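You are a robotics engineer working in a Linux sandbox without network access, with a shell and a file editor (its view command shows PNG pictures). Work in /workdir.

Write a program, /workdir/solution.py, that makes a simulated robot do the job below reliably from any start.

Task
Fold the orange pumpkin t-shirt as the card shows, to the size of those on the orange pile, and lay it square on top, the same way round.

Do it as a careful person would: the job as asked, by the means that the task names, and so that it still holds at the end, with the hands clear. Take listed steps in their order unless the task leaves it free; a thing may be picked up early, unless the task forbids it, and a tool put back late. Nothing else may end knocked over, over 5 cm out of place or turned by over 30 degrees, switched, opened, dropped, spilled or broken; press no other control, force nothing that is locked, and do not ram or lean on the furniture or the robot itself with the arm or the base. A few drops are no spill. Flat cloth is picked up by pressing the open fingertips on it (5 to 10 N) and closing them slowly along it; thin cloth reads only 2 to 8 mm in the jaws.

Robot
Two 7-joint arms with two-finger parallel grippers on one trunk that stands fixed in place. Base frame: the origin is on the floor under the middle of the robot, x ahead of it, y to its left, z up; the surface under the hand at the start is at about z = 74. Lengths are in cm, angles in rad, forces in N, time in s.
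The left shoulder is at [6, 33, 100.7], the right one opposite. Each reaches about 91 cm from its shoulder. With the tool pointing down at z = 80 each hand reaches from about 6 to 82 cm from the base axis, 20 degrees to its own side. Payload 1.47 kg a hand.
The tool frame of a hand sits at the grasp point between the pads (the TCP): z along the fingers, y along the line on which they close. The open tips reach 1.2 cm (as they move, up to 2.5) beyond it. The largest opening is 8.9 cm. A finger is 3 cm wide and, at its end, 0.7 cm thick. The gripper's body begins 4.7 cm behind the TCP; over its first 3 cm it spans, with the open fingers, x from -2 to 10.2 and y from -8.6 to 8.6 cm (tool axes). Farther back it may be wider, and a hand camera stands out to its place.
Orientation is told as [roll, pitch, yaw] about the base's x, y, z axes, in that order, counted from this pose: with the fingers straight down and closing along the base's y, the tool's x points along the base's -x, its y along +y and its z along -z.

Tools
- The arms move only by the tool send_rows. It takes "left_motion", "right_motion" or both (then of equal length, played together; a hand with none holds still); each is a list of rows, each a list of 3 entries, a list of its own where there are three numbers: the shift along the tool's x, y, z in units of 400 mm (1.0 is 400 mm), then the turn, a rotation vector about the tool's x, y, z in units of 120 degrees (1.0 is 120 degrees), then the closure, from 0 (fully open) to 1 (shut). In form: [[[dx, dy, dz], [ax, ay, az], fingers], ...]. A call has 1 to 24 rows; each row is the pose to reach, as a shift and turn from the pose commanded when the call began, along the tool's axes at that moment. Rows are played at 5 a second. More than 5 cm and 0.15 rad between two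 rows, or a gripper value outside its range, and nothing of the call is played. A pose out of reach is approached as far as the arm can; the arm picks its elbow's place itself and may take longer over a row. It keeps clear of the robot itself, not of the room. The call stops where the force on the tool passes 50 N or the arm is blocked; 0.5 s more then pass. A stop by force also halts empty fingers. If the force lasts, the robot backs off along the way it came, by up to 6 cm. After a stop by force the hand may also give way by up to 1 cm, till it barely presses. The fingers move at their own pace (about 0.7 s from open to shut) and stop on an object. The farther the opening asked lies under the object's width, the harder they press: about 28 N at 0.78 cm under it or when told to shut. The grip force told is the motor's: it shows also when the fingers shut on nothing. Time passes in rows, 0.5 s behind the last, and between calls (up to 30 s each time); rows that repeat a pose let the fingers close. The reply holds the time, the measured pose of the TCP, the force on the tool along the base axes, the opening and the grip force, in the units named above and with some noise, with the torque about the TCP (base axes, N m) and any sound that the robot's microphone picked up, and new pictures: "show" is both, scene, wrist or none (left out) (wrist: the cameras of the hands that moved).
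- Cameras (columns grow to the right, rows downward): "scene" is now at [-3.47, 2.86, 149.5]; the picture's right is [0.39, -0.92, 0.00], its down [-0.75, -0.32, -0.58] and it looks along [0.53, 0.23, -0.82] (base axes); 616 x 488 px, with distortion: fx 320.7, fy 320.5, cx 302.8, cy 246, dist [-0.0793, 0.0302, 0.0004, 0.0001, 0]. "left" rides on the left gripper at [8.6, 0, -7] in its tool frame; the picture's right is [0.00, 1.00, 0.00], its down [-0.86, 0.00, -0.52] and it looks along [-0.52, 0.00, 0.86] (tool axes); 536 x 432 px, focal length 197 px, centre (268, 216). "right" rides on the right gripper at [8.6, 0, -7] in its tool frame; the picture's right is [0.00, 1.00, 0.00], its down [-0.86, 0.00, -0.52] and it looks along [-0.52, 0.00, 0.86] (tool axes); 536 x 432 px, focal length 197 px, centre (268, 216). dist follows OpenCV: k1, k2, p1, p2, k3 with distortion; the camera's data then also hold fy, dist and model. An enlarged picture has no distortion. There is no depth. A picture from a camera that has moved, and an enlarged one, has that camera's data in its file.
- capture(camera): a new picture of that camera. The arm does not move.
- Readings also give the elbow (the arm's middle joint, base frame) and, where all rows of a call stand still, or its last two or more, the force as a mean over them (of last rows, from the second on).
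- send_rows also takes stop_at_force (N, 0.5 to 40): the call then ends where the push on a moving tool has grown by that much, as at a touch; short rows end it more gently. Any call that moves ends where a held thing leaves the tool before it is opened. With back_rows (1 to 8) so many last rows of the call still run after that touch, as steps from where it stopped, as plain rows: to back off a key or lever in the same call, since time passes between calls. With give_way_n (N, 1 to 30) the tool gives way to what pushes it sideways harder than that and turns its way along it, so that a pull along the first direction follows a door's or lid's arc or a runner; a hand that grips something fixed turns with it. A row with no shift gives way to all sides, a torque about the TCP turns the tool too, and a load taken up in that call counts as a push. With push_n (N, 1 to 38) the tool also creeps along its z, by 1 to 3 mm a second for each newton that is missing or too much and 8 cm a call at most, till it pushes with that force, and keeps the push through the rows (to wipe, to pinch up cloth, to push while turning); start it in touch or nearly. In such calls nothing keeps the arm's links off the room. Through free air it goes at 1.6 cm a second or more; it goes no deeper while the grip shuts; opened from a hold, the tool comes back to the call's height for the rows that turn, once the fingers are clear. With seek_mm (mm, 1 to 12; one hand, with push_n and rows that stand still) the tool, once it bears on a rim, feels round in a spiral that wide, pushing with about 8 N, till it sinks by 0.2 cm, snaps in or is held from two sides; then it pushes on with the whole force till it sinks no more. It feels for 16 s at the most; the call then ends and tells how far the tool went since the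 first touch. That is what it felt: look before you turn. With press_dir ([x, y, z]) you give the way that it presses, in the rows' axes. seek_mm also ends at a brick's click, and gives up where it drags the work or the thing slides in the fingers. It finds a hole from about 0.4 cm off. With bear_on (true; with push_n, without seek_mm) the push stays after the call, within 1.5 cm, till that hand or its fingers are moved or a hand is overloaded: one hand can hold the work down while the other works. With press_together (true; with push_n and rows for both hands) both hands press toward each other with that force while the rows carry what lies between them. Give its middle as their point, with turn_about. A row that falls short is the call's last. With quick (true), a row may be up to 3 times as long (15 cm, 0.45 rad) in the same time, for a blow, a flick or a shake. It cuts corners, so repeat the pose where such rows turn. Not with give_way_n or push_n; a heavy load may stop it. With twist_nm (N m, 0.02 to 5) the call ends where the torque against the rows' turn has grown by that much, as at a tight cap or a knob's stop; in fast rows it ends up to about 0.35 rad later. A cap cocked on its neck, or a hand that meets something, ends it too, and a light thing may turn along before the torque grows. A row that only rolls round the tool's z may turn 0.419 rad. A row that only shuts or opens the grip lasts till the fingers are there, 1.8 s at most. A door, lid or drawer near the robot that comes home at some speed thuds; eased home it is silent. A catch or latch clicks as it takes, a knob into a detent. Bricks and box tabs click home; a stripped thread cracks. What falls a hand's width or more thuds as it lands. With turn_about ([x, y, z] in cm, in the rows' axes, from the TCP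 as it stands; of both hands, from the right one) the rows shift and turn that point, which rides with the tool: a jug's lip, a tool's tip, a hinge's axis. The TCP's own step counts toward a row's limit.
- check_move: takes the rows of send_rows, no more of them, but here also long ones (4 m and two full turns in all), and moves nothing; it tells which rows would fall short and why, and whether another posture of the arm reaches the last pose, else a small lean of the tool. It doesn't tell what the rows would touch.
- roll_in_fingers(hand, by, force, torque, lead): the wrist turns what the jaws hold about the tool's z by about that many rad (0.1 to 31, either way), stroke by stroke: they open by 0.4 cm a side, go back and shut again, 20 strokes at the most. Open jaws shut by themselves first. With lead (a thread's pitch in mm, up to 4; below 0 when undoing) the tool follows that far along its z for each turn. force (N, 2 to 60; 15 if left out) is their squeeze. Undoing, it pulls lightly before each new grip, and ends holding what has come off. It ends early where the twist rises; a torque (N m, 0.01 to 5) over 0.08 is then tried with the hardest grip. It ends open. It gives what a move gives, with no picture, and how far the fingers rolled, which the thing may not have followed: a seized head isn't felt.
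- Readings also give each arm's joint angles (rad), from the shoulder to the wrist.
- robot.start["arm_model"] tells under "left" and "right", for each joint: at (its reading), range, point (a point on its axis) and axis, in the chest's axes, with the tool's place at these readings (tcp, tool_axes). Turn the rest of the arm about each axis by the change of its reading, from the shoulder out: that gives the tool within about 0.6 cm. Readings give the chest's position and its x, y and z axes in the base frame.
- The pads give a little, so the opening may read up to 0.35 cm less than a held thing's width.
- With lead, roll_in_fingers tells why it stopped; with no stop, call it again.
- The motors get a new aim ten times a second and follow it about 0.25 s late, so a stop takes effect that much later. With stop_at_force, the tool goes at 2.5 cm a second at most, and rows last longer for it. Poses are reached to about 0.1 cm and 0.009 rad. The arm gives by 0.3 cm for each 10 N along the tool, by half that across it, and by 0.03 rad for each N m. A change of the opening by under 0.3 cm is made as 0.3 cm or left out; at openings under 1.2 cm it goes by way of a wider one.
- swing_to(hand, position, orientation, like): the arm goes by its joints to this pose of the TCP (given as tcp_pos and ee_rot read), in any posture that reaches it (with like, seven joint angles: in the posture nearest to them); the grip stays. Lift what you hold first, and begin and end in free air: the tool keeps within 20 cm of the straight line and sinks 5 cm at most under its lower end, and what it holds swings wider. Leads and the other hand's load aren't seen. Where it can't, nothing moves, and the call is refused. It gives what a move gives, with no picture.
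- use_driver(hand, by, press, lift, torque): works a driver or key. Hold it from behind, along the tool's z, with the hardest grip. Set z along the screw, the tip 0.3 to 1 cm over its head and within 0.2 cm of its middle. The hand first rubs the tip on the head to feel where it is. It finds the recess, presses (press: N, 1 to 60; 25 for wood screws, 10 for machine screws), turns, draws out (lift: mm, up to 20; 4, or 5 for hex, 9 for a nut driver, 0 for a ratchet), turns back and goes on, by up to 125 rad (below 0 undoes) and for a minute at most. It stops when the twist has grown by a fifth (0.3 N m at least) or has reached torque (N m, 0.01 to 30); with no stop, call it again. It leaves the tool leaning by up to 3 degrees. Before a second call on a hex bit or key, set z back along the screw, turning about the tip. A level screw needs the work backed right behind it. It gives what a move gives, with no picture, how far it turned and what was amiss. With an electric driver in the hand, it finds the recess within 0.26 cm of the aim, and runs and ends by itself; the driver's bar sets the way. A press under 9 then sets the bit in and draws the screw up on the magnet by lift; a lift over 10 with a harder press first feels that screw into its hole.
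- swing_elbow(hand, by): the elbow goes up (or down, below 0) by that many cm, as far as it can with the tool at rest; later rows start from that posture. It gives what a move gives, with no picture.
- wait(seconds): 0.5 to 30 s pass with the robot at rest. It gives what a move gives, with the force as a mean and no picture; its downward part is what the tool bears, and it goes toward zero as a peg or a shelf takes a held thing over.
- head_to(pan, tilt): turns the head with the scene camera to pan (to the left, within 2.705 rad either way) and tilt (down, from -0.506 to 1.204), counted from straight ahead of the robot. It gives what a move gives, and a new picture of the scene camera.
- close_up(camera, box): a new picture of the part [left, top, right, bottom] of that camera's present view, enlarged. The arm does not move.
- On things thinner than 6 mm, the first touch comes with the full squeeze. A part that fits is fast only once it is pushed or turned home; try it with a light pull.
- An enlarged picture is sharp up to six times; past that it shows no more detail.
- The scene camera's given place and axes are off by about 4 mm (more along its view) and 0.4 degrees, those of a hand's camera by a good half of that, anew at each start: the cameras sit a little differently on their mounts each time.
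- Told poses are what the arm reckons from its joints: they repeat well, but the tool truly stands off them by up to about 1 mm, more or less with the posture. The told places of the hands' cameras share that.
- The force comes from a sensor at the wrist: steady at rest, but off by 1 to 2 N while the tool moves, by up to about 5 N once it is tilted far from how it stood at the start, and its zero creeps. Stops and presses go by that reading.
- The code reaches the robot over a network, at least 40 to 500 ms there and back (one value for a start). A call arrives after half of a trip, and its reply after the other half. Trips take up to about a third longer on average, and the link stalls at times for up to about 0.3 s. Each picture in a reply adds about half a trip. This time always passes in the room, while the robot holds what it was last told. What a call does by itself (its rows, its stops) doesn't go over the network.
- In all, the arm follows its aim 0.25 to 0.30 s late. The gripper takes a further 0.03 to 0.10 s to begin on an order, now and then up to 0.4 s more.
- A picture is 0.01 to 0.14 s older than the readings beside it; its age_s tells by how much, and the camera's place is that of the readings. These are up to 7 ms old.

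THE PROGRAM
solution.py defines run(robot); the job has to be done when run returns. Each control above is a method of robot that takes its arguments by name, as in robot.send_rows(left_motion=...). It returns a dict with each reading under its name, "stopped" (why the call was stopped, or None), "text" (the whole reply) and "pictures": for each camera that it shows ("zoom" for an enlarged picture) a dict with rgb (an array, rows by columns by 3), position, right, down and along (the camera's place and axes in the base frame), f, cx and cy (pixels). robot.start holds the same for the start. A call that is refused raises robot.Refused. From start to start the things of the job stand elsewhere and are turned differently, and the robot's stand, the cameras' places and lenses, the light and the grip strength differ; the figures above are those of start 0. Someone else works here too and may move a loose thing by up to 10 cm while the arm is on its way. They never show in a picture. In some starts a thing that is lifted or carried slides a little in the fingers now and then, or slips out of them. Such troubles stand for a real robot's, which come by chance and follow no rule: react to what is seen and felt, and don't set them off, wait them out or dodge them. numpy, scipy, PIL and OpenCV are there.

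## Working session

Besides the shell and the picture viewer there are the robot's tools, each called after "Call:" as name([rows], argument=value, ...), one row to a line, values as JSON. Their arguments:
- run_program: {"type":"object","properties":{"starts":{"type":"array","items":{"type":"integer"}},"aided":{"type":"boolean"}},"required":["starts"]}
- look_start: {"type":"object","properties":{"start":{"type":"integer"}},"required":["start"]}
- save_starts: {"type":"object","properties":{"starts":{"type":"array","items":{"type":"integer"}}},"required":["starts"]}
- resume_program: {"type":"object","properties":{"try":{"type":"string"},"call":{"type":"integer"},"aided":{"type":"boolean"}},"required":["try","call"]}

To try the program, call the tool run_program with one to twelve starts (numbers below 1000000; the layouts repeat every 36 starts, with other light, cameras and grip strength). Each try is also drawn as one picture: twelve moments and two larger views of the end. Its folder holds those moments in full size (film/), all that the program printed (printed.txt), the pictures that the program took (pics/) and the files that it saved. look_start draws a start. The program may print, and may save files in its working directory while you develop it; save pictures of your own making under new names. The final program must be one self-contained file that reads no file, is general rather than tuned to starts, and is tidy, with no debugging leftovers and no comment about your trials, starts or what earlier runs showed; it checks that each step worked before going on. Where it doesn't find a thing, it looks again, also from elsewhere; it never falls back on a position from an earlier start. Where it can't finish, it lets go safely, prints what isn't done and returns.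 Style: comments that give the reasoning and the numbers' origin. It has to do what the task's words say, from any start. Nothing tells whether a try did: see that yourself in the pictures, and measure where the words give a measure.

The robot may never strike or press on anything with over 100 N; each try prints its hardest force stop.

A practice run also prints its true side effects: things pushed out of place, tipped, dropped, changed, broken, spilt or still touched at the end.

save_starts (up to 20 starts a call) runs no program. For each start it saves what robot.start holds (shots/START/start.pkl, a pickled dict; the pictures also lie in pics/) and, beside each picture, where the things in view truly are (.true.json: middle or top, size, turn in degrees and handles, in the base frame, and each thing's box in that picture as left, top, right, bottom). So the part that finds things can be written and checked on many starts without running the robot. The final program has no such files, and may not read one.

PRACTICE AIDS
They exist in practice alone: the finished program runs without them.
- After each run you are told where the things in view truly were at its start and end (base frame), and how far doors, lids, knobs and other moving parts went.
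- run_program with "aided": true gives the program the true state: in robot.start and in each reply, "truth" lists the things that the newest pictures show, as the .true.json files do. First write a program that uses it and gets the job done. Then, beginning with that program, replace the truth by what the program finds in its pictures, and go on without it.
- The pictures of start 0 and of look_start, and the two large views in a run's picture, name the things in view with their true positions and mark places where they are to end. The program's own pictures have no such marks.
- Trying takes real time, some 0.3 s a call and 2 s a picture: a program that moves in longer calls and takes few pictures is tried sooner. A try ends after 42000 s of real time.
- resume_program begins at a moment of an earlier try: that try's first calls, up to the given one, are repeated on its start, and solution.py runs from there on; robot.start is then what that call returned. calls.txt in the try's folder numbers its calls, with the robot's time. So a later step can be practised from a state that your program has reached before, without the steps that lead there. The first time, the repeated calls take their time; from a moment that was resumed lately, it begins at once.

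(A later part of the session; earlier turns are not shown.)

```bash
cd /workdir; cat src/d_job.py | head -420
```

```text
# ---------------------------------------------------------------------------- the job

# Lying nearly across the robot, the shirt has its hem by the right hand and its sleeves by the
# left one, and just fits between the table's edge and the card, which stands 45 cm behind that.
LAID_ALONG = turn(70 * DEG)
HEM_WIDTH = 14.2  # the hem end spreads while it hangs; folded narrower, it stays hidden under the front
SPACING = 6.0  # hands back to back stand this far to either side of the middle
SPLAY = 4 * DEG  # and they lean apart, for the wrists are thicker than the hands
PILE_TOP = 4.0  # two folded shirts, each 2 cm thick
MOVED = 1.7  # seen from two places, an edge that has not moved agrees to about 1 cm
NEAT, STICKING_OUT = 2.5, 1.5  # a neat garment's size and edges may be so far off, and so much may stick out

# A pinch: the point of the edge, the way into the cloth, and how much cloth (cm) the jaws take.
Grip = namedtuple("Grip", "edge inward yaw bite lean", defaults=(0j,))


def eased(count):
    """Parts of a way, up to 1, that begin and end slowly."""
    part = np.arange(1, count + 1) / count
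    return part * part * (3 - 2 * part)


class Job:
    def __init__(self, robot):
        self.robot = robot
        self.arms = Arms(robot)
        self.cast = None  # of the left camera's colours
        self.error = 0j  # of what it shows, with the hand at yaw 0
        self.edge = None  # x of the table's near edge
        self.limit = None  # y of the nearest thing to the right of the shirt
        self.shirt = None  # its Shape, as last seen
        self.face_up = None
        self.pile = None  # the pile's Shape, as last seen
        self.home = None  # and where it belongs, while it is away from there
        self.laid = False
        self.doubted = None  # an outline that seemed to have moved

    # ------------------------------------------------------------------------ looking

    def picture(self):
        """A picture of the left hand's camera, freed of its colour cast and its error."""
        picture = self.robot.capture(camera="left")["pictures"]["left"]
        if self.cast is None:
            self.cast = colour_cast(picture["rgb"])
        error = [*xy(self.error * turn(self.arms.pose["left"].yaw)), 0]
        return dict(picture, rgb=picture["rgb"] / self.cast, position=np.subtract(picture["position"], error))

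    def look(self, at, yaw, height):
        """A picture from over a place."""
        self.arms.travel({"left": look_pose(at, yaw, height)})
        self.arms.settle()
        return self.picture()

    def cloths(self, view, least):
        """Outlines of orange things on the table; the floor beyond it is nearly orange too."""
        return view.outlines(view.orange & (PLAN.real > self.edge), least)

    def piles(self, view):
        """Folded shirts (330 cm2), face up. Their print lies toward the fold, away from the collar."""
        return [fit(o, PACKET, [unit(o.mean() - view.ink(o).mean())])
                for o in self.cloths(view, 200) if area(o) < 550 and view.printed(o)]

    def survey(self):
        """Find the table's edge, the shirt, the room there is beside it, and the pile."""
        # From high before the left shoulder, the camera takes in the whole of that hand's reach;
        # the other two places see past whatever was in the way. The spread shirt covers 1280 cm2.
        for at in (55 + 30j, 55 + 48j, 48 + 15j):
            view = View(self.look(at, 0, 58))
            self.edge = view.table_edge(at)
            if self.edge is None:
                continue
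            shapes = [fit(o, SPREAD, turn(np.arange(8) * 45 * DEG)) for o in self.cloths(view, 700)]
            self.shirt = min(shapes, key=lambda shape: shape.misfit, default=None)
            self.pile = min(self.piles(View(view.picture, PILE_TOP)), key=lambda shape: shape.misfit, default=self.pile)
            if self.pile is None or self.shirt is None or self.shirt.misfit > 1.5:
                continue
            outline = self.shirt.place(self.shirt.outline)
            # The work takes up the nearest 40 cm of the table, as far right as the first dark thing.
            beside = (abs(PLAN.real - self.edge - 21) < 19) & (PLAN.imag < outline.imag.min() - 1)
            things = view.outlines(beside & (view.paleness(at) < 0.55), 10)
            self.limit = max([outline.imag.min() - 20] + [thing.imag.max() for thing in things])
            self.face_up = view.printed(outline)
            return
        raise Failed("the spread shirt or its pile is not to be seen")

    def see_shirt(self, middle, along, yaw=70 * DEG):
        """Look at the shirt, which should lie about there, and tell by its outline how far it is folded."""
        for height in (46, 56, 46):
            view = View(self.look(middle, yaw, height), 0.8)
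            # A small patch that shows the face is the pile.
            outlines = [o for o in self.cloths(view, 200)
                        if o.mean().imag > self.limit and (area(o) > 550 or not view.printed(o))]
            if not outlines:
                middle = (middle + complex(self.edge + 20, self.limit + 30)) / 2  # toward the free room's middle
                continue
            outline = min(outlines, key=lambda o: abs(o.mean() - middle))
            shirt = min((fit(outline, model, along * turn(np.array([0, 0.5, 1])))
                         for model in (SPREAD, ONE_SIDE_IN, STRIP, PACKET)), key=lambda shape: shape.misfit)
            if abs(outline.mean() - middle) < 12 and shirt.misfit < 2.5:  # rucks make it up to 1.5
                self.shirt, self.face_up = shirt, view.printed(outline)
                return
            middle = outline.mean()
        raise Failed("the shirt does not lie in any shape of the card")

    def calibrate(self):
        """The camera sits a little off its told place, which shifts all it shows by up to 1 cm.
        That shift turns with the hand, so two looks at the shirt with the hand turned tell it."""
        yaws = np.array([70, -50]) * DEG
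        middles = []
        for yaw in yaws:
            self.see_shirt(self.shirt.middle(), self.shirt.along, yaw)
            middles.append(self.shirt.middle())
        error = (np.diff(middles) / np.diff(turn(yaws))).item()
        if abs(error) < 1.2:  # else the shirt has been moved in between
            self.error = error
            self.shirt = self.shirt._replace(origin=self.shirt.origin - error * turn(yaws[-1]))

    def see_pile(self, near):
        """Look straight down on the pile, so that its sides add nothing to its outline."""
        for height in (40, 40, 56, 40):
            view = View(self.look(near, 0, height), PILE_TOP + 1.5 * self.laid)  # the laid shirt's rim
            pile = min(self.piles(view), key=lambda shape: abs(shape.origin - near), default=None)
            if pile is None:
                continue
            if abs(pile.origin - near) < 5 and pile.misfit < 1.8:
                return pile
            near = pile.origin
        raise Failed("the pile is not to be seen")

    def see_drift(self, u):
        """How far to the left of where it was seen the strip's middle now lies, at u."""
        shirt = self.shirt
        outlines = self.cloths(View(self.picture(), 1.0), 100)
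        now = shirt._replace(outline=(np.concatenate([[], *outlines]) - shirt.origin) / shirt.along)
        return sum(now.edge(u + way * WIDTH / 2, way).imag for way in (1j, -1j)) / 2

    def keep_pile_in_sight(self):
        """See by what shows of it beside the hanging shirt that nobody has moved the pile."""
        if View(self.picture(), PILE_TOP).strays(self.pile.place(self.pile.outline)) > MOVED:
            raise Failed("the pile does not lie where it was seen")

    # ------------------------------------------------------------------------ handling

    def press_on(self, shape, goals, force, height=0.8):
        """Set the fingers on a thing, and see that nobody has moved it while they were on their way."""
        self.arms.press(goals, force)
        outline = shape.place(shape.outline)
        confirmed = self.doubted is not None and abs(self.doubted.mean() - outline.mean()) < 1
        if not confirmed and View(self.picture(), height).strays(outline) > MOVED:
            self.doubted = outline
            raise Failed("the cloth does not lie where it was seen")

    def pinch(self, grips):
        """Take edges of the cloth: one finger stands on it, bite from its edge, and stays there
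        while the other one comes over the table from outside and sweeps the edge up against it."""
        outside = 0.9  # more than the pictures are off by
        force = 7  # flat cloth is picked up with 5 to 10 N
        arms = self.arms
        self.press_on(self.shirt, {
            hand: Pose(g.edge + g.inward * (g.bite - outside) / 2, 1.3, g.yaw, g.lean, g.bite + outside)
            for hand, g in grips.items()}, force)
        arms.move({hand: arms.pose[hand].moved(g.inward * (arms.pose[hand].gap / 2 - 0.2), gap=0)
                   for hand, g in grips.items()}, rows=8, push=force)
        self.check_hold()

    def check_hold(self):
        for hand in HANDS:
            if not self.arms.holds(hand):
                raise Failed(f"the {hand} hand does not hold the shirt")

    def follow(self, stations, speed):
        """Take both hands through stations, each a Pose for either hand."""
        self.arms.move({hand: [station[hand] for station in stations] for hand in HANDS}, speed)

    def reached(self, stations):
        return int(np.argmin([station["left"].distance(self.arms.pose["left"]) for station in stations]))

    def lift(self, stations, speed, look=lambda: None):
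        """Take the pinched cloth up and give what a look from there finds. If a hand loses the
        cloth or the look fails, put it back the way it came."""
        start = {hand: self.arms.pose[hand].moved(up=1.5) for hand in HANDS}
        try:
            self.follow(stations, speed)
            self.check_hold()
            return look()
        except Failed:
            self.follow(stations[:self.reached(stations)][::-1] + [start], speed)
            raise

    def lay(self, stations, speed):
        """Bring the held cloth down. If a hand loses it now, the other one goes on with it."""
        try:
            self.follow(stations, speed)
        except Failed:
            self.follow(stations[self.reached(stations):], speed)

    def let_go(self, away):
        """Open and draw off over the cloth's edge, which strokes the pinched lip flat."""
        arms = self.arms
        arms.move({hand: arms.pose[hand].moved(0.8 * away[hand], gap=3) for hand in HANDS}, rows=3)
        arms.move({hand: arms.pose[hand].moved(4 * away[hand], 0.5) for hand in HANDS}, 10)

    def set_down(self):
        """After a mishap: lower whatever is still held, and open the hands."""
        arms = self.arms
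        shut = {hand: pose for hand, pose in arms.pose.items() if pose.gap == 0}
        if shut:
            with suppress(Failed):
                arms.move({hand: pose._replace(z=min(pose.z, PILE_TOP + 3)) for hand, pose in shut.items()}, 10)
            arms.move({hand: arms.pose[hand]._replace(gap=4) for hand in shut}, rows=4)

    def slide(self, points, facing, frames):
        """Press both hands lightly on points of the shirt and slide it through (origin, bearing)s.
        The open fingers stand across the shirt, where they hold its flaps down."""
        arms, shirt = self.arms, self.shirt

        def pose(hand, origin, bearing, z):
            return Pose(origin + turn(bearing) * points[hand], z, bearing + facing)

        self.press_on(shirt, {hand: pose(hand, shirt.origin, shirt.bearing(), 1.2) for hand in HANDS}, 4)
        arms.move({hand: [pose(hand, *frame, arms.pose[hand].z) for frame in frames] for hand in HANDS}, 10, push=4)
        origin, bearing = frames[-1]
        self.see_shirt(origin + turn(bearing) * shirt.model.mean(), turn(bearing))

    def pat(self, points):
        """Press the open fingertips on the stack round each point; bends that are pressed stay flat."""
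        arms, stack = self.arms, self.pile
        yaw = closing_along(1j * stack.along, 45 * DEG)
        lows = [Pose(stack.place(point), PILE_TOP + 0.9, yaw, 0j, 8) for point in points]  # 0.9: all layers, squeezed
        arms.travel({"left": lows[0].moved(up=4)})
        for low in lows:
            # The robot may take cloth that stays behind for a lost load and stop, which does no harm here.
            with suppress(Failed):
                # The arm follows late: a pause keeps it from going sideways while it is down.
                above = low.moved(up=4)
                arms.move({"left": [arms.pose["left"]._replace(z=above.z), above, low, low, above]}, 10, rows=2)

    def tuck(self, point, by):
        """Push a point of the stack's side inward, with shut fingers that pass just over the pile."""
        arms, stack = self.arms, self.pile
        out = 1j * np.sign(point.imag) * stack.along
        at = stack.place(point) + 0.7 * out  # a finger's thickness
        touch = Pose(at, PILE_TOP + 0.2, closing_along(out, 45 * DEG), 0j, 0)
        beside, above = touch.moved(2 * out), touch.moved(2 * out, 4)
        arms.travel({"left": above})
        arms.move({"left": [beside, touch.moved(-by * out), beside, above]}, 5)

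    def side_grip(self, near, inward, bite):
        """A grip on the shirt's edge near a point of it, with the camera toward the collar."""
        shirt = self.shirt
        way = shirt.along * unit(inward)
        return Grip(shirt.place(shirt.edge(near, -inward)), way, closing_along(way, shirt.bearing()), bite)

    def end_grips(self, near, bite, scoop=0):
        """Both hands, back to back, on the end of the shirt that lies away from the robot."""
        shirt = self.shirt
        ahead = -shirt.along
        return {hand: Grip(shirt.place(shirt.edge(near - 1j * SPACING * side, -1)), shirt.along,
                           np.angle(ahead) + side * 90 * DEG, bite, -ahead * (scoop + 1j * side * SPLAY))
                for hand, side in SIDE.items()}

    # ------------------------------------------------------------------------ the card's steps

    def flip(self):
        """Lift the shirt by its right side till it hangs, and lay it down toward the robot."""
        arms, shirt = self.arms, self.shirt
        # The cuff and the hem's corner, each about half a finger's width from its end.
        grips = {"left": self.side_grip(28.3 - 23j, 1j, 3), "right": self.side_grip(2 - HEM, 1j, 3)}
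        # The farther the left arm stretches, the lower it lies over the right wrist, which then leans back.
        for lean in np.arange(0, 16) * DEG * shirt.along:
            grips["right"] = grips["right"]._replace(lean=lean)
            if room_between({hand: in_reach(hand, Pose(g.edge, 0, g.yaw, g.lean)) for hand, g in grips.items()}) > 3:
                break
        self.pinch(grips)
        # It hangs with the collar end a little low, or the shoulders would curl round.
        tilt = turn(12 * DEG)
        first, last = shirt.along / tilt, LAID_ALONG * tilt
        # The hem's corners are to land just inside the table's edge and the limit.
        origin = complex(self.edge + 15, self.limit + 7.5)
        start, end = arms.pose["right"].at, origin + LAID_ALONG * (2 + 12j)  # half the width, less the bite
        span = (arms.pose["left"].at - start) / first
        drop = ((shirt.place(shirt.outline) - start) / first).imag.max()
        swing = np.angle(last / first)
        near = 1j * last

        def both(at, z, swung, rolled, lean):
            """The right hand there, and the left one where the shirt has its grip once it has swung
            that part of the way and rolled over by so many degrees."""
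            poses = {}
            for hand, grip in grips.items():
                offset = span if hand == "left" else 0j
                mirror = -2 * np.angle(grip.inward / (1j * first)) * rolled / 180
                poses[hand] = Pose(
                    at + first * turn(swing * swung) * complex(offset.real, offset.imag * np.cos(rolled * DEG)),
                    z - offset.imag * np.sin(rolled * DEG), grip.yaw + swing * swung + mirror,
                    grip.lean * (1 - swung) - near * lean * DEG, 0)
            return poses

        # At the top the far cuff just touches the table. From there the hands come down as fast as they
        # come nearer, so that the cloth is laid out without being dragged or heaped.
        top = end - near * (drop - 1)
        self.lift([both(start, 2.2, 0, 20, 0), both(start + 3j * first, 10, 0.1, 60, 0),
                   both(0.55 * start + 0.45 * top, 0.75 * drop, 0.7, 80, 25), both(top, drop + 0.5, 1, 90, 40)], 16)
        self.lay([both(end - near * drop * out, drop * high, 1, rolled, lean) for out, high, rolled, lean in (
            (0.85, 0.9, 92, 40), (0.46, 0.53, 110, 30), (0.17, 0.24, 140, 15), (0, 0.07, 180, 0))], 16)
        self.let_go({hand: 1j * LAID_ALONG for hand in HANDS})
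        self.see_shirt(origin + LAID_ALONG * SPREAD.mean(), LAID_ALONG)

    def fold_side(self, side):
        """Fold the left (1) or right (-1) side in, by its cuff and its hem corner."""
        arms, shirt = self.arms, self.shirt

        def own(point):
            """A point of the left half, mirrored to this side."""
            return complex(point.real, side * point.imag)

        # The middle line runs up to the collar, at a known distance from the left edge, which was
        # laid down last and lies smooth; the right one may lie rucked.
        half = HEM - 0.45j if side > 0 else 0.5j * HEM_WIDTH  # a corner that was pinched stays a little short
        foot = shirt.edge(3 + half, 1j) - half
        shirt = self.shirt = shirt.reframed(foot - 3, shirt.collar())
        grips = {"left": self.side_grip(own(0.35 * CUFF_LOW + 0.65 * CUFF_TOP), own(-1j * (CUFF_TOP - CUFF_LOW)), 3),
                 "right": self.side_grip(shirt.corner(own(HEM), own(-1 + 1j)) + 2, own(-1j), 2)}
        self.pinch(grips)
        # Each hand goes in an arc round a line a little outside the fold, since the bend takes up
        # cloth and letting go draws the sleeve on. The arc is flattened, so it never pulls taut.
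        hinge = {"left": WIDTH / 2 + 0.95, "right": HEM_WIDTH / 2 + 0.2}
        landing = {"left": 1.7 if side > 0 else 2.3, "right": 1.7}  # the second sleeve lands on the first
        across = -1j * side * shirt.along

        def on_arc(hand, part):
            start, grip = arms.pose[hand].at, grips[hand]
            radius = own((start - shirt.origin) / shirt.along).imag - hinge[hand]
            return Pose(start + across * radius * (1 - np.cos(np.pi * part)),
                        0.3 + (landing[hand] - 0.3) * part + 0.8 * radius * np.sin(np.pi * part),
                        grip.yaw - 2 * np.angle(grip.inward / across) * part, -across * 25 * DEG * part, 0)

        stations = [{hand: on_arc(hand, part) for hand in HANDS} for part in eased(14)]
        self.lift(stations[:4], 24)
        self.lay(stations[4:], 24)
        self.let_go({hand: -shirt.along * np.conj(grip.inward / shirt.along) for hand, grip in grips.items()})
        self.see_shirt(shirt.place((ONE_SIDE_IN if side > 0 else STRIP).mean()), shirt.along)

    def draw_near(self):
        """Bring the far sleeve away from the card, so that the hand has room over it. The fingers
        stand by the leading edge: cloth that is drawn stays smooth, cloth that is pushed rucks."""
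        origin = complex(self.edge + 10.5, self.limit + 11)  # leaves the fold 3 cm inside the table's edge
        self.slide({"left": 32 + 1.8j, "right": 7 + 1.8j}, 0, [(origin, 83 * DEG)])

    def strip_origin(self, bearing):
        """Where the hem lies while the strip has that bearing. The last 4 cm of the collar end go over
        the table's edge, which keeps the hem in reach and away from the card."""
        return complex(self.edge - 36 * np.cos(bearing) + 12 * np.sin(bearing), self.limit + 11.5)

    def turn_strip(self):
        """Swing the hem away from the robot, so that the hands can take it side by side."""
        bearings = np.linspace(self.shirt.bearing(), np.pi, 6)[1:]
        self.slide({"left": 31, "right": 6}, -np.pi, [(self.strip_origin(bearing), bearing) for bearing in bearings])

    def fold_hem(self):
        """Draw the strip straight and wholly onto the table, then bring the hem up to the collar."""
        arms, shirt = self.arms, self.shirt
        self.pinch(self.end_grips(0, 2.4))
        start = dict(arms.pose)
        pull = 5.0  # brings the collar back onto the table
        radius = 16.2  # half the strip, less what the bite and the bend take up
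        shoulders = 30.0  # there the sleeves' folds give clear edges

        def station(angle, turned=0.0):
            """The fold mirrors a turn of the strip, so the line of the hands turns twice as far."""
            part, way = angle / np.pi, radius * (1 - np.cos(angle)) * turn(turned) - pull
            return {hand: pose.moved(shirt.along * (way + 2 * turned * part * SPACING * SIDE[hand]),
                                     z=1.5 + 1.7 * part + 0.85 * radius * np.sin(angle),
                                     lean=pose.lean - shirt.along * 15 * DEG * (1 - part))
                    for hand, pose in start.items()}

        # An uneven pull turns the strip a little; the hem has to follow, or the fold would run aslant.
        drift = self.lift([station(angle * DEG) for angle in range(0, 91, 10)], 14, lambda: self.see_drift(shoulders))
        self.lay([station(angle * DEG, drift / shoulders) for angle in range(100, 181, 10)], 14)
        self.let_go({hand: shirt.along for hand in HANDS})
        self.see_shirt(shirt.place(NECK.real - LENGTH / 2 - pull), shirt.along)

    def beside_shirt(self):
        """Where both hands reach the pile with their fingers leant alike, 3 cm from the folded shirt."""
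        return complex(49, self.shirt.place(self.shirt.outline).imag.max() + WIDTH / 2 + 3)

    def fetch_pile(self):
        """The right hand cannot reach the pile: slide it beside the folded shirt for a while."""
        arms, pile = self.arms, self.pile
        self.press_on(pile, {"left": Pose(pile.origin, PILE_TOP + 0.5, pile.bearing())}, 4, PILE_TOP)
        self.home = self.home or pile
        self.pile = pile._replace(origin=self.beside_shirt())
        arms.move({"left": arms.pose["left"]._replace(at=self.pile.origin, yaw=0)}, 10, push=3)

    def turn_onto_pile(self):
        """Lift the folded shirt by its fold till it hangs, and lay it on the pile, collar first."""
        arms, shirt = self.arms, self.shirt
        # A deep bite with the fingers leant like a scoop gets all the layers. The hands then rise
        # toward the collar end, which stays where it is till the shirt hangs.
        self.pinch(self.end_grips(-LENGTH / 2, 3.1, 12 * DEG))
        self.lift([{hand: arms.pose[hand].moved(shirt.along * back, z=z) for hand in HANDS}
                   for back, z in ((0.5, 4), (4, 11), (10, 17), (12, 21), (8, PILE_TOP + 21))],
                  14, self.keep_pile_in_sight)
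        pile = self.pile

        def both(u, z, lean):
            poses = {hand: Pose(pile.place(u + 1j * SPACING * side), PILE_TOP + z,
                                pile.bearing() + side * 90 * DEG, pile.along * (lean * DEG - 1j * side * SPLAY), 0)
                     for hand, side in SIDE.items()}
            # Both hands lean alike, and only round the fold's own line, or they would wring it.
            more = in_reach("right", poses["right"], pile.along).lean - poses["right"].lean
            return {hand: pose._replace(lean=pose.lean + more) for hand, pose in poses.items()}

        # The collar comes down on the pile's far edge, half a length from its middle; then the hands
        # sink as they draw back, till they are one bite short of its near edge.
        self.lay([both(9.85, 21, 20), both(9.85, 17, 20)], 12)
        self.lay([both(2.35, 10, 20), both(-2.65, 4.5, 20), both(-6.85, 2.4, 20)], 9)
        arms.move({hand: arms.pose[hand].moved(-2.0 * pile.along, 0.8, gap=5) for hand in HANDS}, rows=4)
```

```bash
cd /workdir; sed -n 420,520p src/d_job.py; cat src/e_run.py; cat src/c_eyes.py
```

```text
        arms.move({hand: arms.pose[hand].moved(-2.0 * pile.along, 0.8, gap=5) for hand in HANDS}, rows=4)
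        self.laid = True
        arms.move({hand: arms.pose[hand].moved((2j * side - 2) * pile.along, 5, lean=0j)
                   for hand, side in SIDE.items()}, 10)

    def tab(self):
        """The stack's outermost point by the hem's corners, and how much too wide it is there."""
        stack = self.pile
        rim = stack.outline[stack.outline.real > LENGTH / 5]
        return rim[abs((rim - stack.collar()).imag).argmax()], np.ptp(rim.imag) - WIDTH

    def smooth_stack(self):
        """Tuck the hem in and pat the shirt flat, then measure the stack against the bare pile."""
        pile = self.pile
        self.pile = self.see_pile(pile.origin)
        point, excess = self.tab()
        if excess > 0.6:  # more than the front's own width varies by
            self.tuck(point, excess + 0.7)  # the cloth springs back a little
        self.pat([u + v for u in (3.5, 0, -3.5, -7) for v in (1.7j, -1.7j)])
        stack = self.pile = self.see_pile(pile.origin)
        outline, bare = xy((stack.place(stack.outline) - pile.origin) / pile.along), xy(pile.outline)
        over = np.append(outline.max(0) - bare.max(0), bare.min(0) - outline.min(0)).max()
        length, width = np.ptp(outline, axis=0)
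        print(f"The stack measures {width:.1f} x {length:.1f} cm; its edges are within {over:.1f} cm of the pile's.")
        if abs(np.angle(stack.along / pile.along)) > 10 * DEG:
            raise Failed("it lies askew")
        if max(over, abs(length - LENGTH), abs(width - WIDTH)) > NEAT:
            raise Failed("its size or its edges are off")
        if self.tab()[1] > STICKING_OUT:
            raise Failed("its hem sticks out")

    def push_pile(self, goal, part, skew):
        """Push the pile by its lowest shirt, along that part of a smooth curve to the goal. The open
        fingers make a fence that steers it, as long as it goes the way that the fence faces.
        The top is turned by skew against the lowest shirt; gives the skew that is seen afterwards."""
        arms, pile = self.arms, self.pile
        third = 1j * abs(goal.origin - pile.origin) / 3 / skew
        a, b, c, d = pile.origin, pile.place(third), goal.place(-third), goal.origin
        t = np.linspace(0, part, 13)
        middles = (1 - t) ** 3 * a + 3 * t * (1 - t) * ((1 - t) * b + t * c) + t ** 3 * d
        ways = unit((1 - t) ** 2 * (b - a) + 2 * t * (1 - t) * (c - b) + t ** 2 * (d - c))

        def fence(i, back=0.0):
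            # Leant forward, the fingers touch only with their corners, half way up that shirt.
            # They stand half its width and half their own behind the pile's middle.
            return Pose(middles[i] + ways[i] * (0.7j - 10.35 - back), 0.65, np.angle(ways[i]), ways[i] * 16 * DEG)

        arms.travel({"left": fence(0, 4)})
        arms.move({"left": fence(0)}, 5)
        arms.move({"left": [fence(i) for i in range(1, len(t))]}, 9)
        arms.move({"left": fence(-1, 4)}, 10)
        self.pile = self.see_pile(middles[-1])
        return turn(np.clip(np.angle(1j * self.pile.along / ways[-1]), -5 * DEG, 5 * DEG))

    def return_pile(self):
        """Push the pile back to where it stood, with a look on the way."""
        home, skew = self.home, 1
        for _ in range(4):
            pile = self.pile
            way = (home.origin - pile.origin) / pile.along
            if way.imag < 1.5:
                break
            # The fence loses the pile in bends of under about 17 cm radius.
            aside, angle = way.imag ** 2 / 100, way.imag / 60
            goal = pile._replace(origin=pile.place(np.clip(way.real, -aside, aside) + 1j * way.imag),
                                 along=pile.along * turn(np.clip(np.angle(home.along / pile.along), -angle, angle)))
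            try:
                skew = self.push_pile(goal, 0.65 if way.imag > 28 else 1, skew)
            except Failed:
                self.pile = self.see_pile(self.arms.pose["left"].at + 10j)
        # Things may end 5 cm and 30 degrees from where they stood.
        if abs(self.pile.origin - home.origin) > 4 or abs(np.angle(self.pile.along / home.along)) > 20 * DEG:
            raise Failed("it has strayed from the fingers")

    def next_step(self):
        """The step that the shirt, as it was last seen, calls for."""
        shirt = self.shirt
        if shirt.model is SPREAD:
            return self.flip if self.face_up else partial(self.fold_side, 1)
        if shirt.model is ONE_SIDE_IN:
            by_card = shirt.place(CUFF_TOP.conjugate()).real > self.edge + 41
            return self.draw_near if by_card else partial(self.fold_side, -1)
        if shirt.model is STRIP:
            astray = abs(shirt.origin - self.strip_origin(np.pi)) > 4 or abs(shirt.bearing() - np.pi) > 10 * DEG
            return self.turn_strip if astray else self.fold_hem
        self.pile = self.see_pile(self.pile.origin)
        return self.fetch_pile if abs(self.pile.origin - self.beside_shirt()) > 3 else self.turn_onto_pile

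    def fold_and_lay(self):
        for _ in range(14):  # eight steps, and some to spare
            try:
                step = self.next_step()
                step()
            except Failed as trouble:
                print(f"Looking again, as {trouble}.")
                self.set_down()
                if not self.laid:
                    self.see_shirt(self.shirt.middle(), self.shirt.along)
            if self.laid:
                return
        raise Failed("too many steps have gone wrong")


def run(robot):
    job = Job(robot)
    try:
        job.survey()
        job.calibrate()
        job.fold_and_lay()
        job.smooth_stack()
    except Failed as trouble:
        print(f"Not done: the shirt does not lie folded and square on the pile, as {trouble}.")
    try:
        job.set_down()
        if job.home:
            job.return_pile()
        job.arms.withdraw()
    except Failed as trouble:
        print(f"Not done: the pile is not back in its place with the hands clear, as {trouble}.")


# ---------------------------------------------------------------------------- the pictures

CELL = 0.2  # cm; about what a pixel covers from the heights that the hand looks from
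PLAN = np.arange(10, 100, CELL)[:, None] + 1j * np.arange(-35, 105, CELL)  # all that the left hand reaches


def closed_line(corners):
    """Points every half centimetre round a polygon."""
    ring = np.append(corners, corners[0])
    run = np.append(0, np.cumsum(abs(np.diff(ring))))
    return np.interp(np.arange(0, run[-1], 0.5), run, ring)


def pattern(left, right):
    """An outline from the corners of its two halves, each given from hem to collar."""
    return closed_line(np.concatenate([left, np.conj(right[::-1])]))


# The spread shirt as measured from above: hem corner, armpit, the sleeve's two corners,
# shoulder, neck.
HEM, CUFF_LOW, CUFF_TOP, NECK = 15.05j, 21.8 + 18.9j, 29.8 + 23.7j, 39.85 + 5.05j
OPEN_HALF = np.array([HEM, 23 + 15.2j, CUFF_LOW, CUFF_TOP, 35.2 + 14.7j, 38.6 + 6.4j, NECK, 38.5 + 2j])
WIDTH, LENGTH = 16.8, 19.6  # folded: the card asks for 16.5 x 19.8 cm
FOLDED_HALF = np.array([0.5j * WIDTH, 37.3 + 0.5j * WIDTH, *OPEN_HALF[-3:]])
SPREAD = pattern(OPEN_HALF, OPEN_HALF)
ONE_SIDE_IN = pattern(FOLDED_HALF, OPEN_HALF)
STRIP = pattern(FOLDED_HALF, FOLDED_HALF)
PACKET_HALF = np.append(0.5j * WIDTH, FOLDED_HALF[1:] - NECK.real + LENGTH) - LENGTH / 2
PACKET = pattern(PACKET_HALF, PACKET_HALF)  # counted from its middle


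def area(outline):
    return cv2.contourArea(xy(outline).astype(np.float32))


def cells(points):
    """Rows and columns of the plan."""
    return np.round(xy(points - PLAN[0, 0]) / CELL).astype(np.int32)


class Shape(namedtuple("Shape", "origin along outline model misfit")):
    """Cloth as found: its frame, its outline in that frame, and how far (cm) that strays from a model."""

    def place(self, point):
        return self.origin + self.along * point

    def middle(self):
        return self.place(self.model.mean())

    def bearing(self):
        """The collar's direction, counted from -90 to 270 degrees: the shirt is turned only in between."""
        return np.angle(self.along / 1j) + np.pi / 2

    def reframed(self, origin, toward):
        """The same cloth in a frame that runs from one of its points toward another."""
        along = unit(toward - origin)
        return self._replace(origin=self.place(origin), along=self.along * along,
                             outline=(self.outline - origin) / along)

    def corner(self, near, way, radius=5.0):
        """The point of the outline round near that lies farthest that way."""
        distance = abs(self.outline - near)
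        points = self.outline[distance < distance.min() + radius]
        reach = (points / unit(way)).real
        return points[reach > reach.max() - 0.15].mean()

    def collar(self):
        """The middle between the collar's two tips."""
        tip = complex(self.model.real.max(), NECK.imag)
        return (self.corner(tip, 1 + 0.2j, 2.5) + self.corner(tip.conjugate(), 1 - 0.2j, 2.5)) / 2

    def edge(self, near, way):
        """Where a finger's width (3 cm) going that way through near leaves the cloth."""
        way = unit(way)
        points = (self.outline - near) / way
        points = points[(abs(points.imag) < 1.5) & (abs(points.real) < 6)]
        if not len(points):
            raise Failed("the cloth's edge is not where its shape says")
        front = points.real[points.real > points.real.max() - 2]  # not the edge round the corner
        return near + way * np.percentile(front, 60)


def fit(outline, model, bearings):
    """Lay the model on the outline by closest points, from each of these first bearings."""
    tree = cKDTree(xy(outline))
    shapes = []
    for along in bearings:
        near = outline
        for _ in range(40):
            origin = near.mean() - along * model.mean()
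            near = outline[tree.query(xy(origin + along * model))[1]]
            along = unit(np.vdot(model - model.mean(), near - near.mean()))
        own = (outline - origin) / along
        misses = np.append(abs(origin + along * model - near), cKDTree(xy(model)).query(xy(own))[0])
        shapes.append(Shape(origin, along, own, model, np.sqrt(np.mean(misses ** 2))))
    return min(shapes, key=lambda shape: shape.misfit)


def colour_cast(rgb):
    """In a picture of the whole table, the palest part is its top, which is nearly white."""
    pale = np.min(rgb, axis=2)
    white = np.median(np.asarray(rgb)[pale >= np.percentile(pale, 88)], axis=0)
    return white / white[0]


class View:
    """A hand camera's picture, redrawn as a plan of the level at some height over the table."""

    def __init__(self, picture, height=0.3):
        self.picture = picture
        rays = np.dstack([PLAN.real, PLAN.imag, np.full(PLAN.shape, TABLE + height)]) - picture["position"]
        depth = np.maximum(rays @ picture["along"], 1e-3)
        column, row = ((picture[centre] - 0.5 + picture["f"] * (rays @ picture[axis]) / depth).astype(np.float32)
                       for centre, axis in (("cx", "right"), ("cy", "down")))
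        plan = cv2.remap(np.asarray(picture["rgb"], np.float32), column, row, cv2.INTER_LINEAR)
        self.rgb = cv2.GaussianBlur(plan, (0, 0), 0.8) + 1
        red, green, blue = np.moveaxis(self.rgb, 2, 0)
        self.light = self.rgb.max(2)
        self.colourful = 1 - self.rgb.min(2) / self.light
        # Ratios hold in any light: blue to red is 0.25 on the cloth and over 0.8 on the table.
        self.orange = (blue < 0.52 * red) & (green < 0.7 * red) & (blue < green) & (red > 50)

    def outlines(self, mask, least):
        """The outlines of the mask's patches of at least that area (cm2), the largest first."""
        mask = cv2.morphologyEx(mask.astype(np.uint8), cv2.MORPH_OPEN, np.ones((3, 3), np.uint8))
        rings = cv2.findContours(mask, cv2.RETR_EXTERNAL, cv2.CHAIN_APPROX_NONE)[0]
        return [PLAN[ring[:, 0, 1], ring[:, 0, 0]] for ring in sorted(rings, key=cv2.contourArea, reverse=True)
                if cv2.contourArea(ring) * CELL ** 2 >= least]

    def ink(self, outline):
        """The points of the black print inside an outline."""
        inside = cv2.fillPoly(np.zeros(PLAN.shape, np.uint8), [cells(outline)[:, ::-1].copy()], 1)
        inside = cv2.erode(inside, np.ones((15, 15), np.uint8)) > 0  # rims lie in shadow
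        # The print has 0.4 of the cloth's brightness and, unlike a shadow, less colour: 0.6 against 0.8.
        return PLAN[inside & (self.light < 0.62 * np.median(self.light[inside]))
                    & (self.colourful < np.median(self.colourful[inside]) - 0.08)]

    def strays(self, outline):
        """How far (cm) the cloth's edge lies from where an outline has it. Only the part near the
        camera counts: farther off, a low camera takes the cloth's thickness for a shift."""
        near = outline[abs(outline - complex(*self.picture["position"][:2])) < 11]
        near = near[self.light[tuple(cells(near).T)] > 70]  # not behind the black fingers, nor outside the picture
        edges = self.outlines(self.orange, 2)
        if not edges:
            return np.inf
        return np.percentile(cKDTree(xy(np.concatenate(edges))).query(xy(near))[0], 80) if len(near) else 0.0

    def printed(self, outline):
        """Whether the face shows: it covers about 20 cm2."""
        return len(self.ink(outline)) * CELL ** 2 > 6

    def paleness(self, at):
        """The green of each cell against that of the table round a place."""
        green = self.rgb[..., 1]
        table = (self.colourful < 0.3) & (self.light > 60) & (abs(PLAN - at) < 25)
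        return green / np.median(green[table])

    def table_edge(self, at):
        """The x at which the pale table top ends, between that place and the robot."""
        beside = abs(PLAN[0].imag - at.imag) < 30
        # The floor beyond the edge is darker than the top, and coloured.
        share = ((self.colourful < 0.3) & (self.paleness(at) > 0.65))[:, beside].mean(1)
        x = PLAN[:, 0].real
        off = x[(share < 0.2) & (x < at.real - 10)]
        return off.max() if len(off) else None
```

```bash
cd /workdir; cat dev/fake.py | head -150; cat dev/roomlog.py; cat dev/mk.sh; cat dev/t_all.py; ls dev
```

```text
# a crude stand-in for the robot: perfect kinematics, pictures drawn from a scripted list of cloth states
import sys, types
src=open(sys.argv[1]).read()
M=types.ModuleType('m'); import os; os.makedirs('/tmp/fk/start7',exist_ok=True); os.chdir('/tmp/fk/start7'); exec(compile(src,'solution.py','exec'),M.__dict__)
globals().update({k:v for k,v in M.__dict__.items() if not k.startswith('__')})
import traceback
EDGE,LIM,HOME,FAULT=float(sys.argv[2]),float(sys.argv[3]),complex(sys.argv[4]),sys.argv[5:]
class Fake:
    class Refused(Exception): pass
    def __init__(s):
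        s.p={'left':Pose(40+42j,29,np.pi).frame(),'right':Pose(39+4j,31,np.pi).frame()}; s.gap={'left':8.9,'right':8.9}; s.f={h:0 for h in HANDS}
        s.yaw={h:np.pi for h in HANDS}
        s.shirt=(SPREAD,complex(EDGE,LIM)+complex(os.environ.get('AT','3+40j')),turn(float(os.environ.get('ROT',0))*DEG),True); s.pile=(HOME,turn(.1)); s.start=s.read(); s.t=0; s.count={}; s.lost=False; s.roll={h:[0,0] for h in HANDS}; s.lean={}
    def read(s):
        r={'stopped':None,'text':'','clock':getattr(s,'t',0)}
        for h in HANDS:
            p,R=s.p[h]; r[h+'_tcp_pos']=np.array(p); r[h+'_ee_rot']=Rotation.from_matrix(R@TOOL_DOWN).as_euler('xyz'); r[h+'_force']=[0,0,s.f[h]]
            s.yaw[h]+=np.angle(complex(*R[:2,0])/turn(s.yaw[h]))
            q7=SIDE[h]*(s.yaw[h]-np.angle(outward(h,complex(*(p-24.7*R[:,2])[:2]))))
            if hasattr(s,'roll'): s.roll[h]=[min(s.roll[h][0],q7),max(s.roll[h][1],q7)]
            r[h+'_finger_gap']=s.gap[h] if s.gap[h]>.3 else 0 if s.lost and h=='right' else .3; r[h+'_joint angles']=[0,0,0,2,0,1,q7]
        return r
    def wait(s,seconds): s.t+=seconds; return s.read()
    def swing_to(s,hand,position,orientation,like): s.p[hand]=(np.array(position),Rotation.from_euler('xyz',orientation).as_matrix()@TOOL_DOWN); return s.read()
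    def send_rows(s,push_n=0,**kw):
        who=[f.name for f in traceback.extract_stack()]; stop=None
        step=[w for w in who if w in('flip','fold_side','draw_near','turn_strip','fold_hem','fetch_pile','turn_onto_pile','push_pile')]; step=step[0] if step else ''
        for h in HANDS:
            rows=kw.get(h+'_motion')
            if not rows: continue
            assert len(rows)<=24
            p,R=s.p[h]; lp,lR=p,R
            for d,a,g in rows:
                q,Q=p+R@np.array(d)*40,R@Rotation.from_rotvec(np.array(a)*120*DEG).as_matrix()
                assert np.linalg.norm(q-lp)<=5 and Rotation.from_matrix(lR.T@Q).magnitude()<=.15,(who,np.linalg.norm(q-lp))
                lp,lR=q,Q
            s.p[h]=(q,Q); s.gap[h]=8.9*(1-g); s.f[h]=push_n; n=len(rows)
            if 'pinch' in who and push_n: s.lean[step+h[0]]=round(np.arccos(-Q[2,2]-1e-9)/DEG)
        s.t+=n/5+.7
        for f in list(FAULT):
            a,b,c=f.split(':')
            if a==step and b in who:
                FAULT.remove(f)
                if c=='lost': s.lost=True; stop='lost'
                if c=='miss': s.lost=True
                if c=='stop': stop='force'
                if c=='refuse': raise s.Refused('no')
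                if c=='shirt': s.shirt=(s.shirt[0],s.shirt[1]+3+4j,*s.shirt[2:])
                if c.startswith('pile'): s.pile=(s.pile[0]+complex(c[4:] or '3-3j'),s.pile[1])
                if c=='gone': s.shirt=None
        m=s.shirt and s.shirt[0]
        if 'see_shirt' in who or 'see_pile' in who: s.lost=False
        elif 'lay' in who and s.shirt:
            o,a=s.shirt[1:3]
            if step=='flip': s.shirt=(SPREAD,complex(EDGE+15,LIM+7.5),LAID_ALONG,False)
            if step=='fold_side' and not stop: s.shirt=(ONE_SIDE_IN if m is SPREAD else STRIP,o,a,False)
            if step=='fold_hem' and m is STRIP: s.shirt=(PACKET,o+a*25,a,False)
            if step=='turn_onto_pile': s.shirt=None; s.rel=np.round((sum(complex(*s.p[h][0][:2]) for h in HANDS)/2-s.pile[0])/s.pile[1],1)
        elif push_n and 'press' not in who:
            if step=='draw_near': s.shirt=(m,complex(EDGE+11.5,LIM+8),turn(84*DEG),False)
            if step=='turn_strip': s.shirt=(m,complex(EDGE+36,LIM+11.5),turn(181*DEG),False)
            if step=='fetch_pile': s.pile=(complex(*s.p['left'][0][:2]),1+0j)
        if step=='push_pile' and 'travel' not in who and n>6:
            p,R=s.p['left']; t=p+1.24*R[:,2]; d=unit(complex(*R[:2,2])); s.pile=(complex(*t[:2])+(10.35-.7j)*d,d/1j)
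        r=s.read(); r['stopped']=stop; return r
    def capture(s,camera):
        p,R=s.p['left']; c=dict(position=p+R@[8.6,0,-7],right=R@[0,1,0],down=R@[-.856,0,-.517],along=R@[-.517,0,.856],f=197.2,cx=268,cy=216)
        v,u=np.mgrid[:432,:536]; d=((u+.5-268)/197.2)[...,None]*c['right']+((v+.5-216)/197.2)[...,None]*c['down']+c['along']
        def at(h): k=(74+h-c['position'][2])/np.minimum(d[...,2],-1e-3); return c['position'][0]+k*d[...,0]+1j*(c['position'][1]+k*d[...,1])
        def inside(poly,W):
            g=np.zeros((800,800),np.uint8); cv2.fillPoly(g,[np.round(xy(poly)*8+400).astype(np.int32)],1)
            return g[np.clip(W.imag*8+400.5,0,799).astype(int),np.clip(W.real*8+400.5,0,799).astype(int)]>0
        W=at(0); im=np.where((W.real>EDGE)[...,None],[220,215,205],[50,45,40]).astype(np.uint8)
        im[(abs(W.real-EDGE-15)<5)&(abs(W.imag-LIM+2.4)<2.4)]=[100,50,150]
        if s.shirt:
            m,o,a,up=s.shirt; Z=(at(.6)-o)/a; im[inside(m,Z)]=[210,110,50]
            if up: im[(abs(Z.real-26)<1)&(abs(Z.imag)<4)]=[60,50,45]
        Z=(at(4)-s.pile[0])/s.pile[1]; im[inside(PACKET,Z)]=[210,110,50]; im[(abs(Z.real+3.5)<1)&(abs(Z.imag)<4)]=[60,50,45]
        return {'pictures':{camera:dict(c,rgb=im)}}
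    def close_up(s,camera,box): return {'pictures':{'zoom':s.capture('left')['pictures']['left']}}
f=Fake(); M.run(f); print({k:round(v-3,1) for k,v in getattr(M,'ROOM',{}).items() if v<6}); print('t',round(f.t),'pile',np.round(f.pile[0],1),'shirt',f.shirt and round(area(f.shirt[0])),'roll',{h:np.round(v,2).tolist() for h,v in f.roll.items()},f.lean,'unused',FAULT,getattr(f,'rel',0))

import traceback as _tb, os as _os
ROOM = {}
_room = room_between
def room_between(p):
    r = _room(p); k = "/".join(f.name for f in _tb.extract_stack(limit=14) if f.name in ("flip", "fold_side", "draw_near", "turn_strip", "fold_hem", "fetch_pile", "turn_onto_pile", "push_pile", "survey", "look", "travel", "lift", "lay", "pinch", "withdraw"))
    ROOM[k] = min(ROOM.get(k, 99), float(r) + 3)
    if _os.environ.get("TRACE") and _os.environ["TRACE"] in k and r < float(_os.environ.get("RM", 8)): print(k, round(r, 1), {h[0]: (np.round(q.at, 0), round(q.z), round(q.yaw / DEG), np.round(q.lean / DEG)) for h, q in p.items()}.__repr__().replace("np.complex128", ""))
    return max(r, 0)
#!/bin/bash
cd /workdir; cat src/*.py dev/hook.py dev/devjob.py dev/$1.py > solution.py; python3 -m py_compile solution.py
V = dict(watch=False)
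_sd = Job.see_drift
def _sd2(self, u):
    r = _sd(self, u); log(f"NOTE drift {r:.2f}"); return r
Job.see_drift = _sd2
_run = run
def run(robot):
    global Job
    Job = Dev
    try: _run(Spy(robot))
    except Exception: log(_tb.format_exc()); raise
    log("NOTE room", {k: round(v, 1) for k, v in ROOM.items() if v < 6})
_sv = Job.survey
def _sv2(self):
    import os
    _sv(self)
    if os.getcwd().endswith("start109"): self.limit += 5
    log(f"NOTE edge {self.edge:.1f} limit {self.limit:.1f}")
Job.survey = _sv2
clear.py
corners.py
devjob.py
e1.py
e2.py
e3.py
e4.py
ed.py
fake.py
final_v1.py
final_v2.py
geo.py
hook.py
last.sh
lib.py
mk.sh
mont.py
off.py
plans.py
roomlog.py
src_before_tidy
stages.py
stereo.py
sum.sh
t_all.py
t_flip.py
t_fold.py
t_hem.py
t_res.py
t_survey.py
t_x.py
t_y.py
top.py
up.py
```

```bash
cd /workdir; for L in 0 10 15 20; do cat src/*.py dev/roomlog.py | sed "s/10, 0.1, 60, 0)/10, 0.1, 60, $L)/" > /tmp/r.py; echo L=$L; AT=3.9+37.3j ROT=-2 python3 dev/fake.py /tmp/r.py 39.5 -10 58+66j | head -1;  AT=6+40j ROT=-5 python3 dev/fake.py /tmp/r.py 39.5 -5 58+66j | head -2;  done; cat src/*.py dev/roomlog.py > /tmp/r.py; AT=6+40j ROT=-5 TRACE=flip/li RM=4 python3 dev/fake.py /tmp/r.py 39.5 -5 58+66j | head -20
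```

```text
L=0
The stack measures 16.2 x 18.6 cm; its edges are within -0.0 cm of the pile's.
The stack measures 16.0 x 18.6 cm; its edges are within -0.0 cm of the pile's.
{'flip': 1.6, 'flip/pinch/travel': 2.7, 'flip/pinch': 2.7, 'flip/lift': -0.6, 'turn_strip/look/travel/withdraw': 2.3}
L=10
The stack measures 16.2 x 18.6 cm; its edges are within -0.0 cm of the pile's.
The stack measures 16.0 x 18.6 cm; its edges are within -0.0 cm of the pile's.
{'flip': 1.6, 'flip/pinch/travel': 2.7, 'flip/pinch': 2.7, 'flip/lift': 1.4, 'turn_strip/look/travel/withdraw': 2.3}
L=15
The stack measures 16.2 x 18.6 cm; its edges are within -0.0 cm of the pile's.
The stack measures 16.0 x 18.6 cm; its edges are within -0.0 cm of the pile's.
{'flip': 1.6, 'flip/pinch/travel': 2.7, 'flip/pinch': 2.7, 'flip/lift': 1.9, 'turn_strip/look/travel/withdraw': 2.3}
L=20
The stack measures 16.2 x 18.6 cm; its edges are within -0.0 cm of the pile's.
The stack measures 16.0 x 18.6 cm; its edges are within -0.0 cm of the pile's.
{'flip': 1.6, 'flip/pinch/travel': 2.7, 'flip/pinch': 2.7, 'flip/lift': 2.4, 'turn_strip/look/travel/withdraw': 2.3}
flip/lift 3.1 {'l': ((72+13j), 3, -8, (0j)), 'r': ((46+23j), 2, -8, (8-1j))}
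flip/lift 2.5 {'l': ((73+15j), 5, -6, (0j)), 'r': ((47+23j), 4, -6, (8-0j))}
flip/lift 1.7 {'l': ((73+17j), 7, -5, (0j)), 'r': ((47+24j), 6, -5, (8-0j))}
flip/lift 0.9 {'l': ((74+19j), 10, -4, (0j)), 'r': ((47+25j), 8, -4, (8-0j))}
flip/lift -0.0 {'l': ((74+21j), 12, -3, (0j)), 'r': ((47+26j), 10, -3, (8+0j))}
flip/lift -0.6 {'l': ((75+23j), 14, 3, (3-0j)), 'r': ((49+24j), 12, 3, (10-0j))}
flip/lift -0.4 {'l': ((76+24j), 16, 10, (6-1j)), 'r': ((51+23j), 15, 10, (12-0j))}
flip/lift 0.6 {'l': ((76+26j), 19, 16, (8-1j)), 'r': ((53+22j), 17, 16, (15-1j))}
flip/lift 1.7 {'l': ((77+27j), 21, 22, (11-2j)), 'r': ((54+20j), 19, 22, (17-1j))}
flip/lift 3.2 {'l': ((77+29j), 23, 28, (14-2j)), 'r': ((56+19j), 21, 28, (19-1j))}
flip/lift 3.2 {'l': ((72+13j), 1, -5, (0j)), 'r': ((46+23j), 1, -5, (8-1j))}
The stack measures 16.0 x 18.6 cm; its edges are within -0.0 cm of the pile's.
{'flip': 1.6, 'flip/pinch/travel': 2.7, 'flip/pinch': 2.7, 'flip/lift': -0.6, 'turn_strip/look/travel/withdraw': 2.3}
t 315 pile (58.5+65.8j) shirt None roll {'left': [-1.69, 2.88], 'right': [-2.55, 2.67]} {'flipl': 0, 'flipr': 8, 'fold_sidel': 0, 'fold_sider': 0, 'fold_heml': 4, 'fold_hemr': 14, 'turn_onto_pilel': 13, 'turn_onto_piler': 13} unused [] (9.2+0j)
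```

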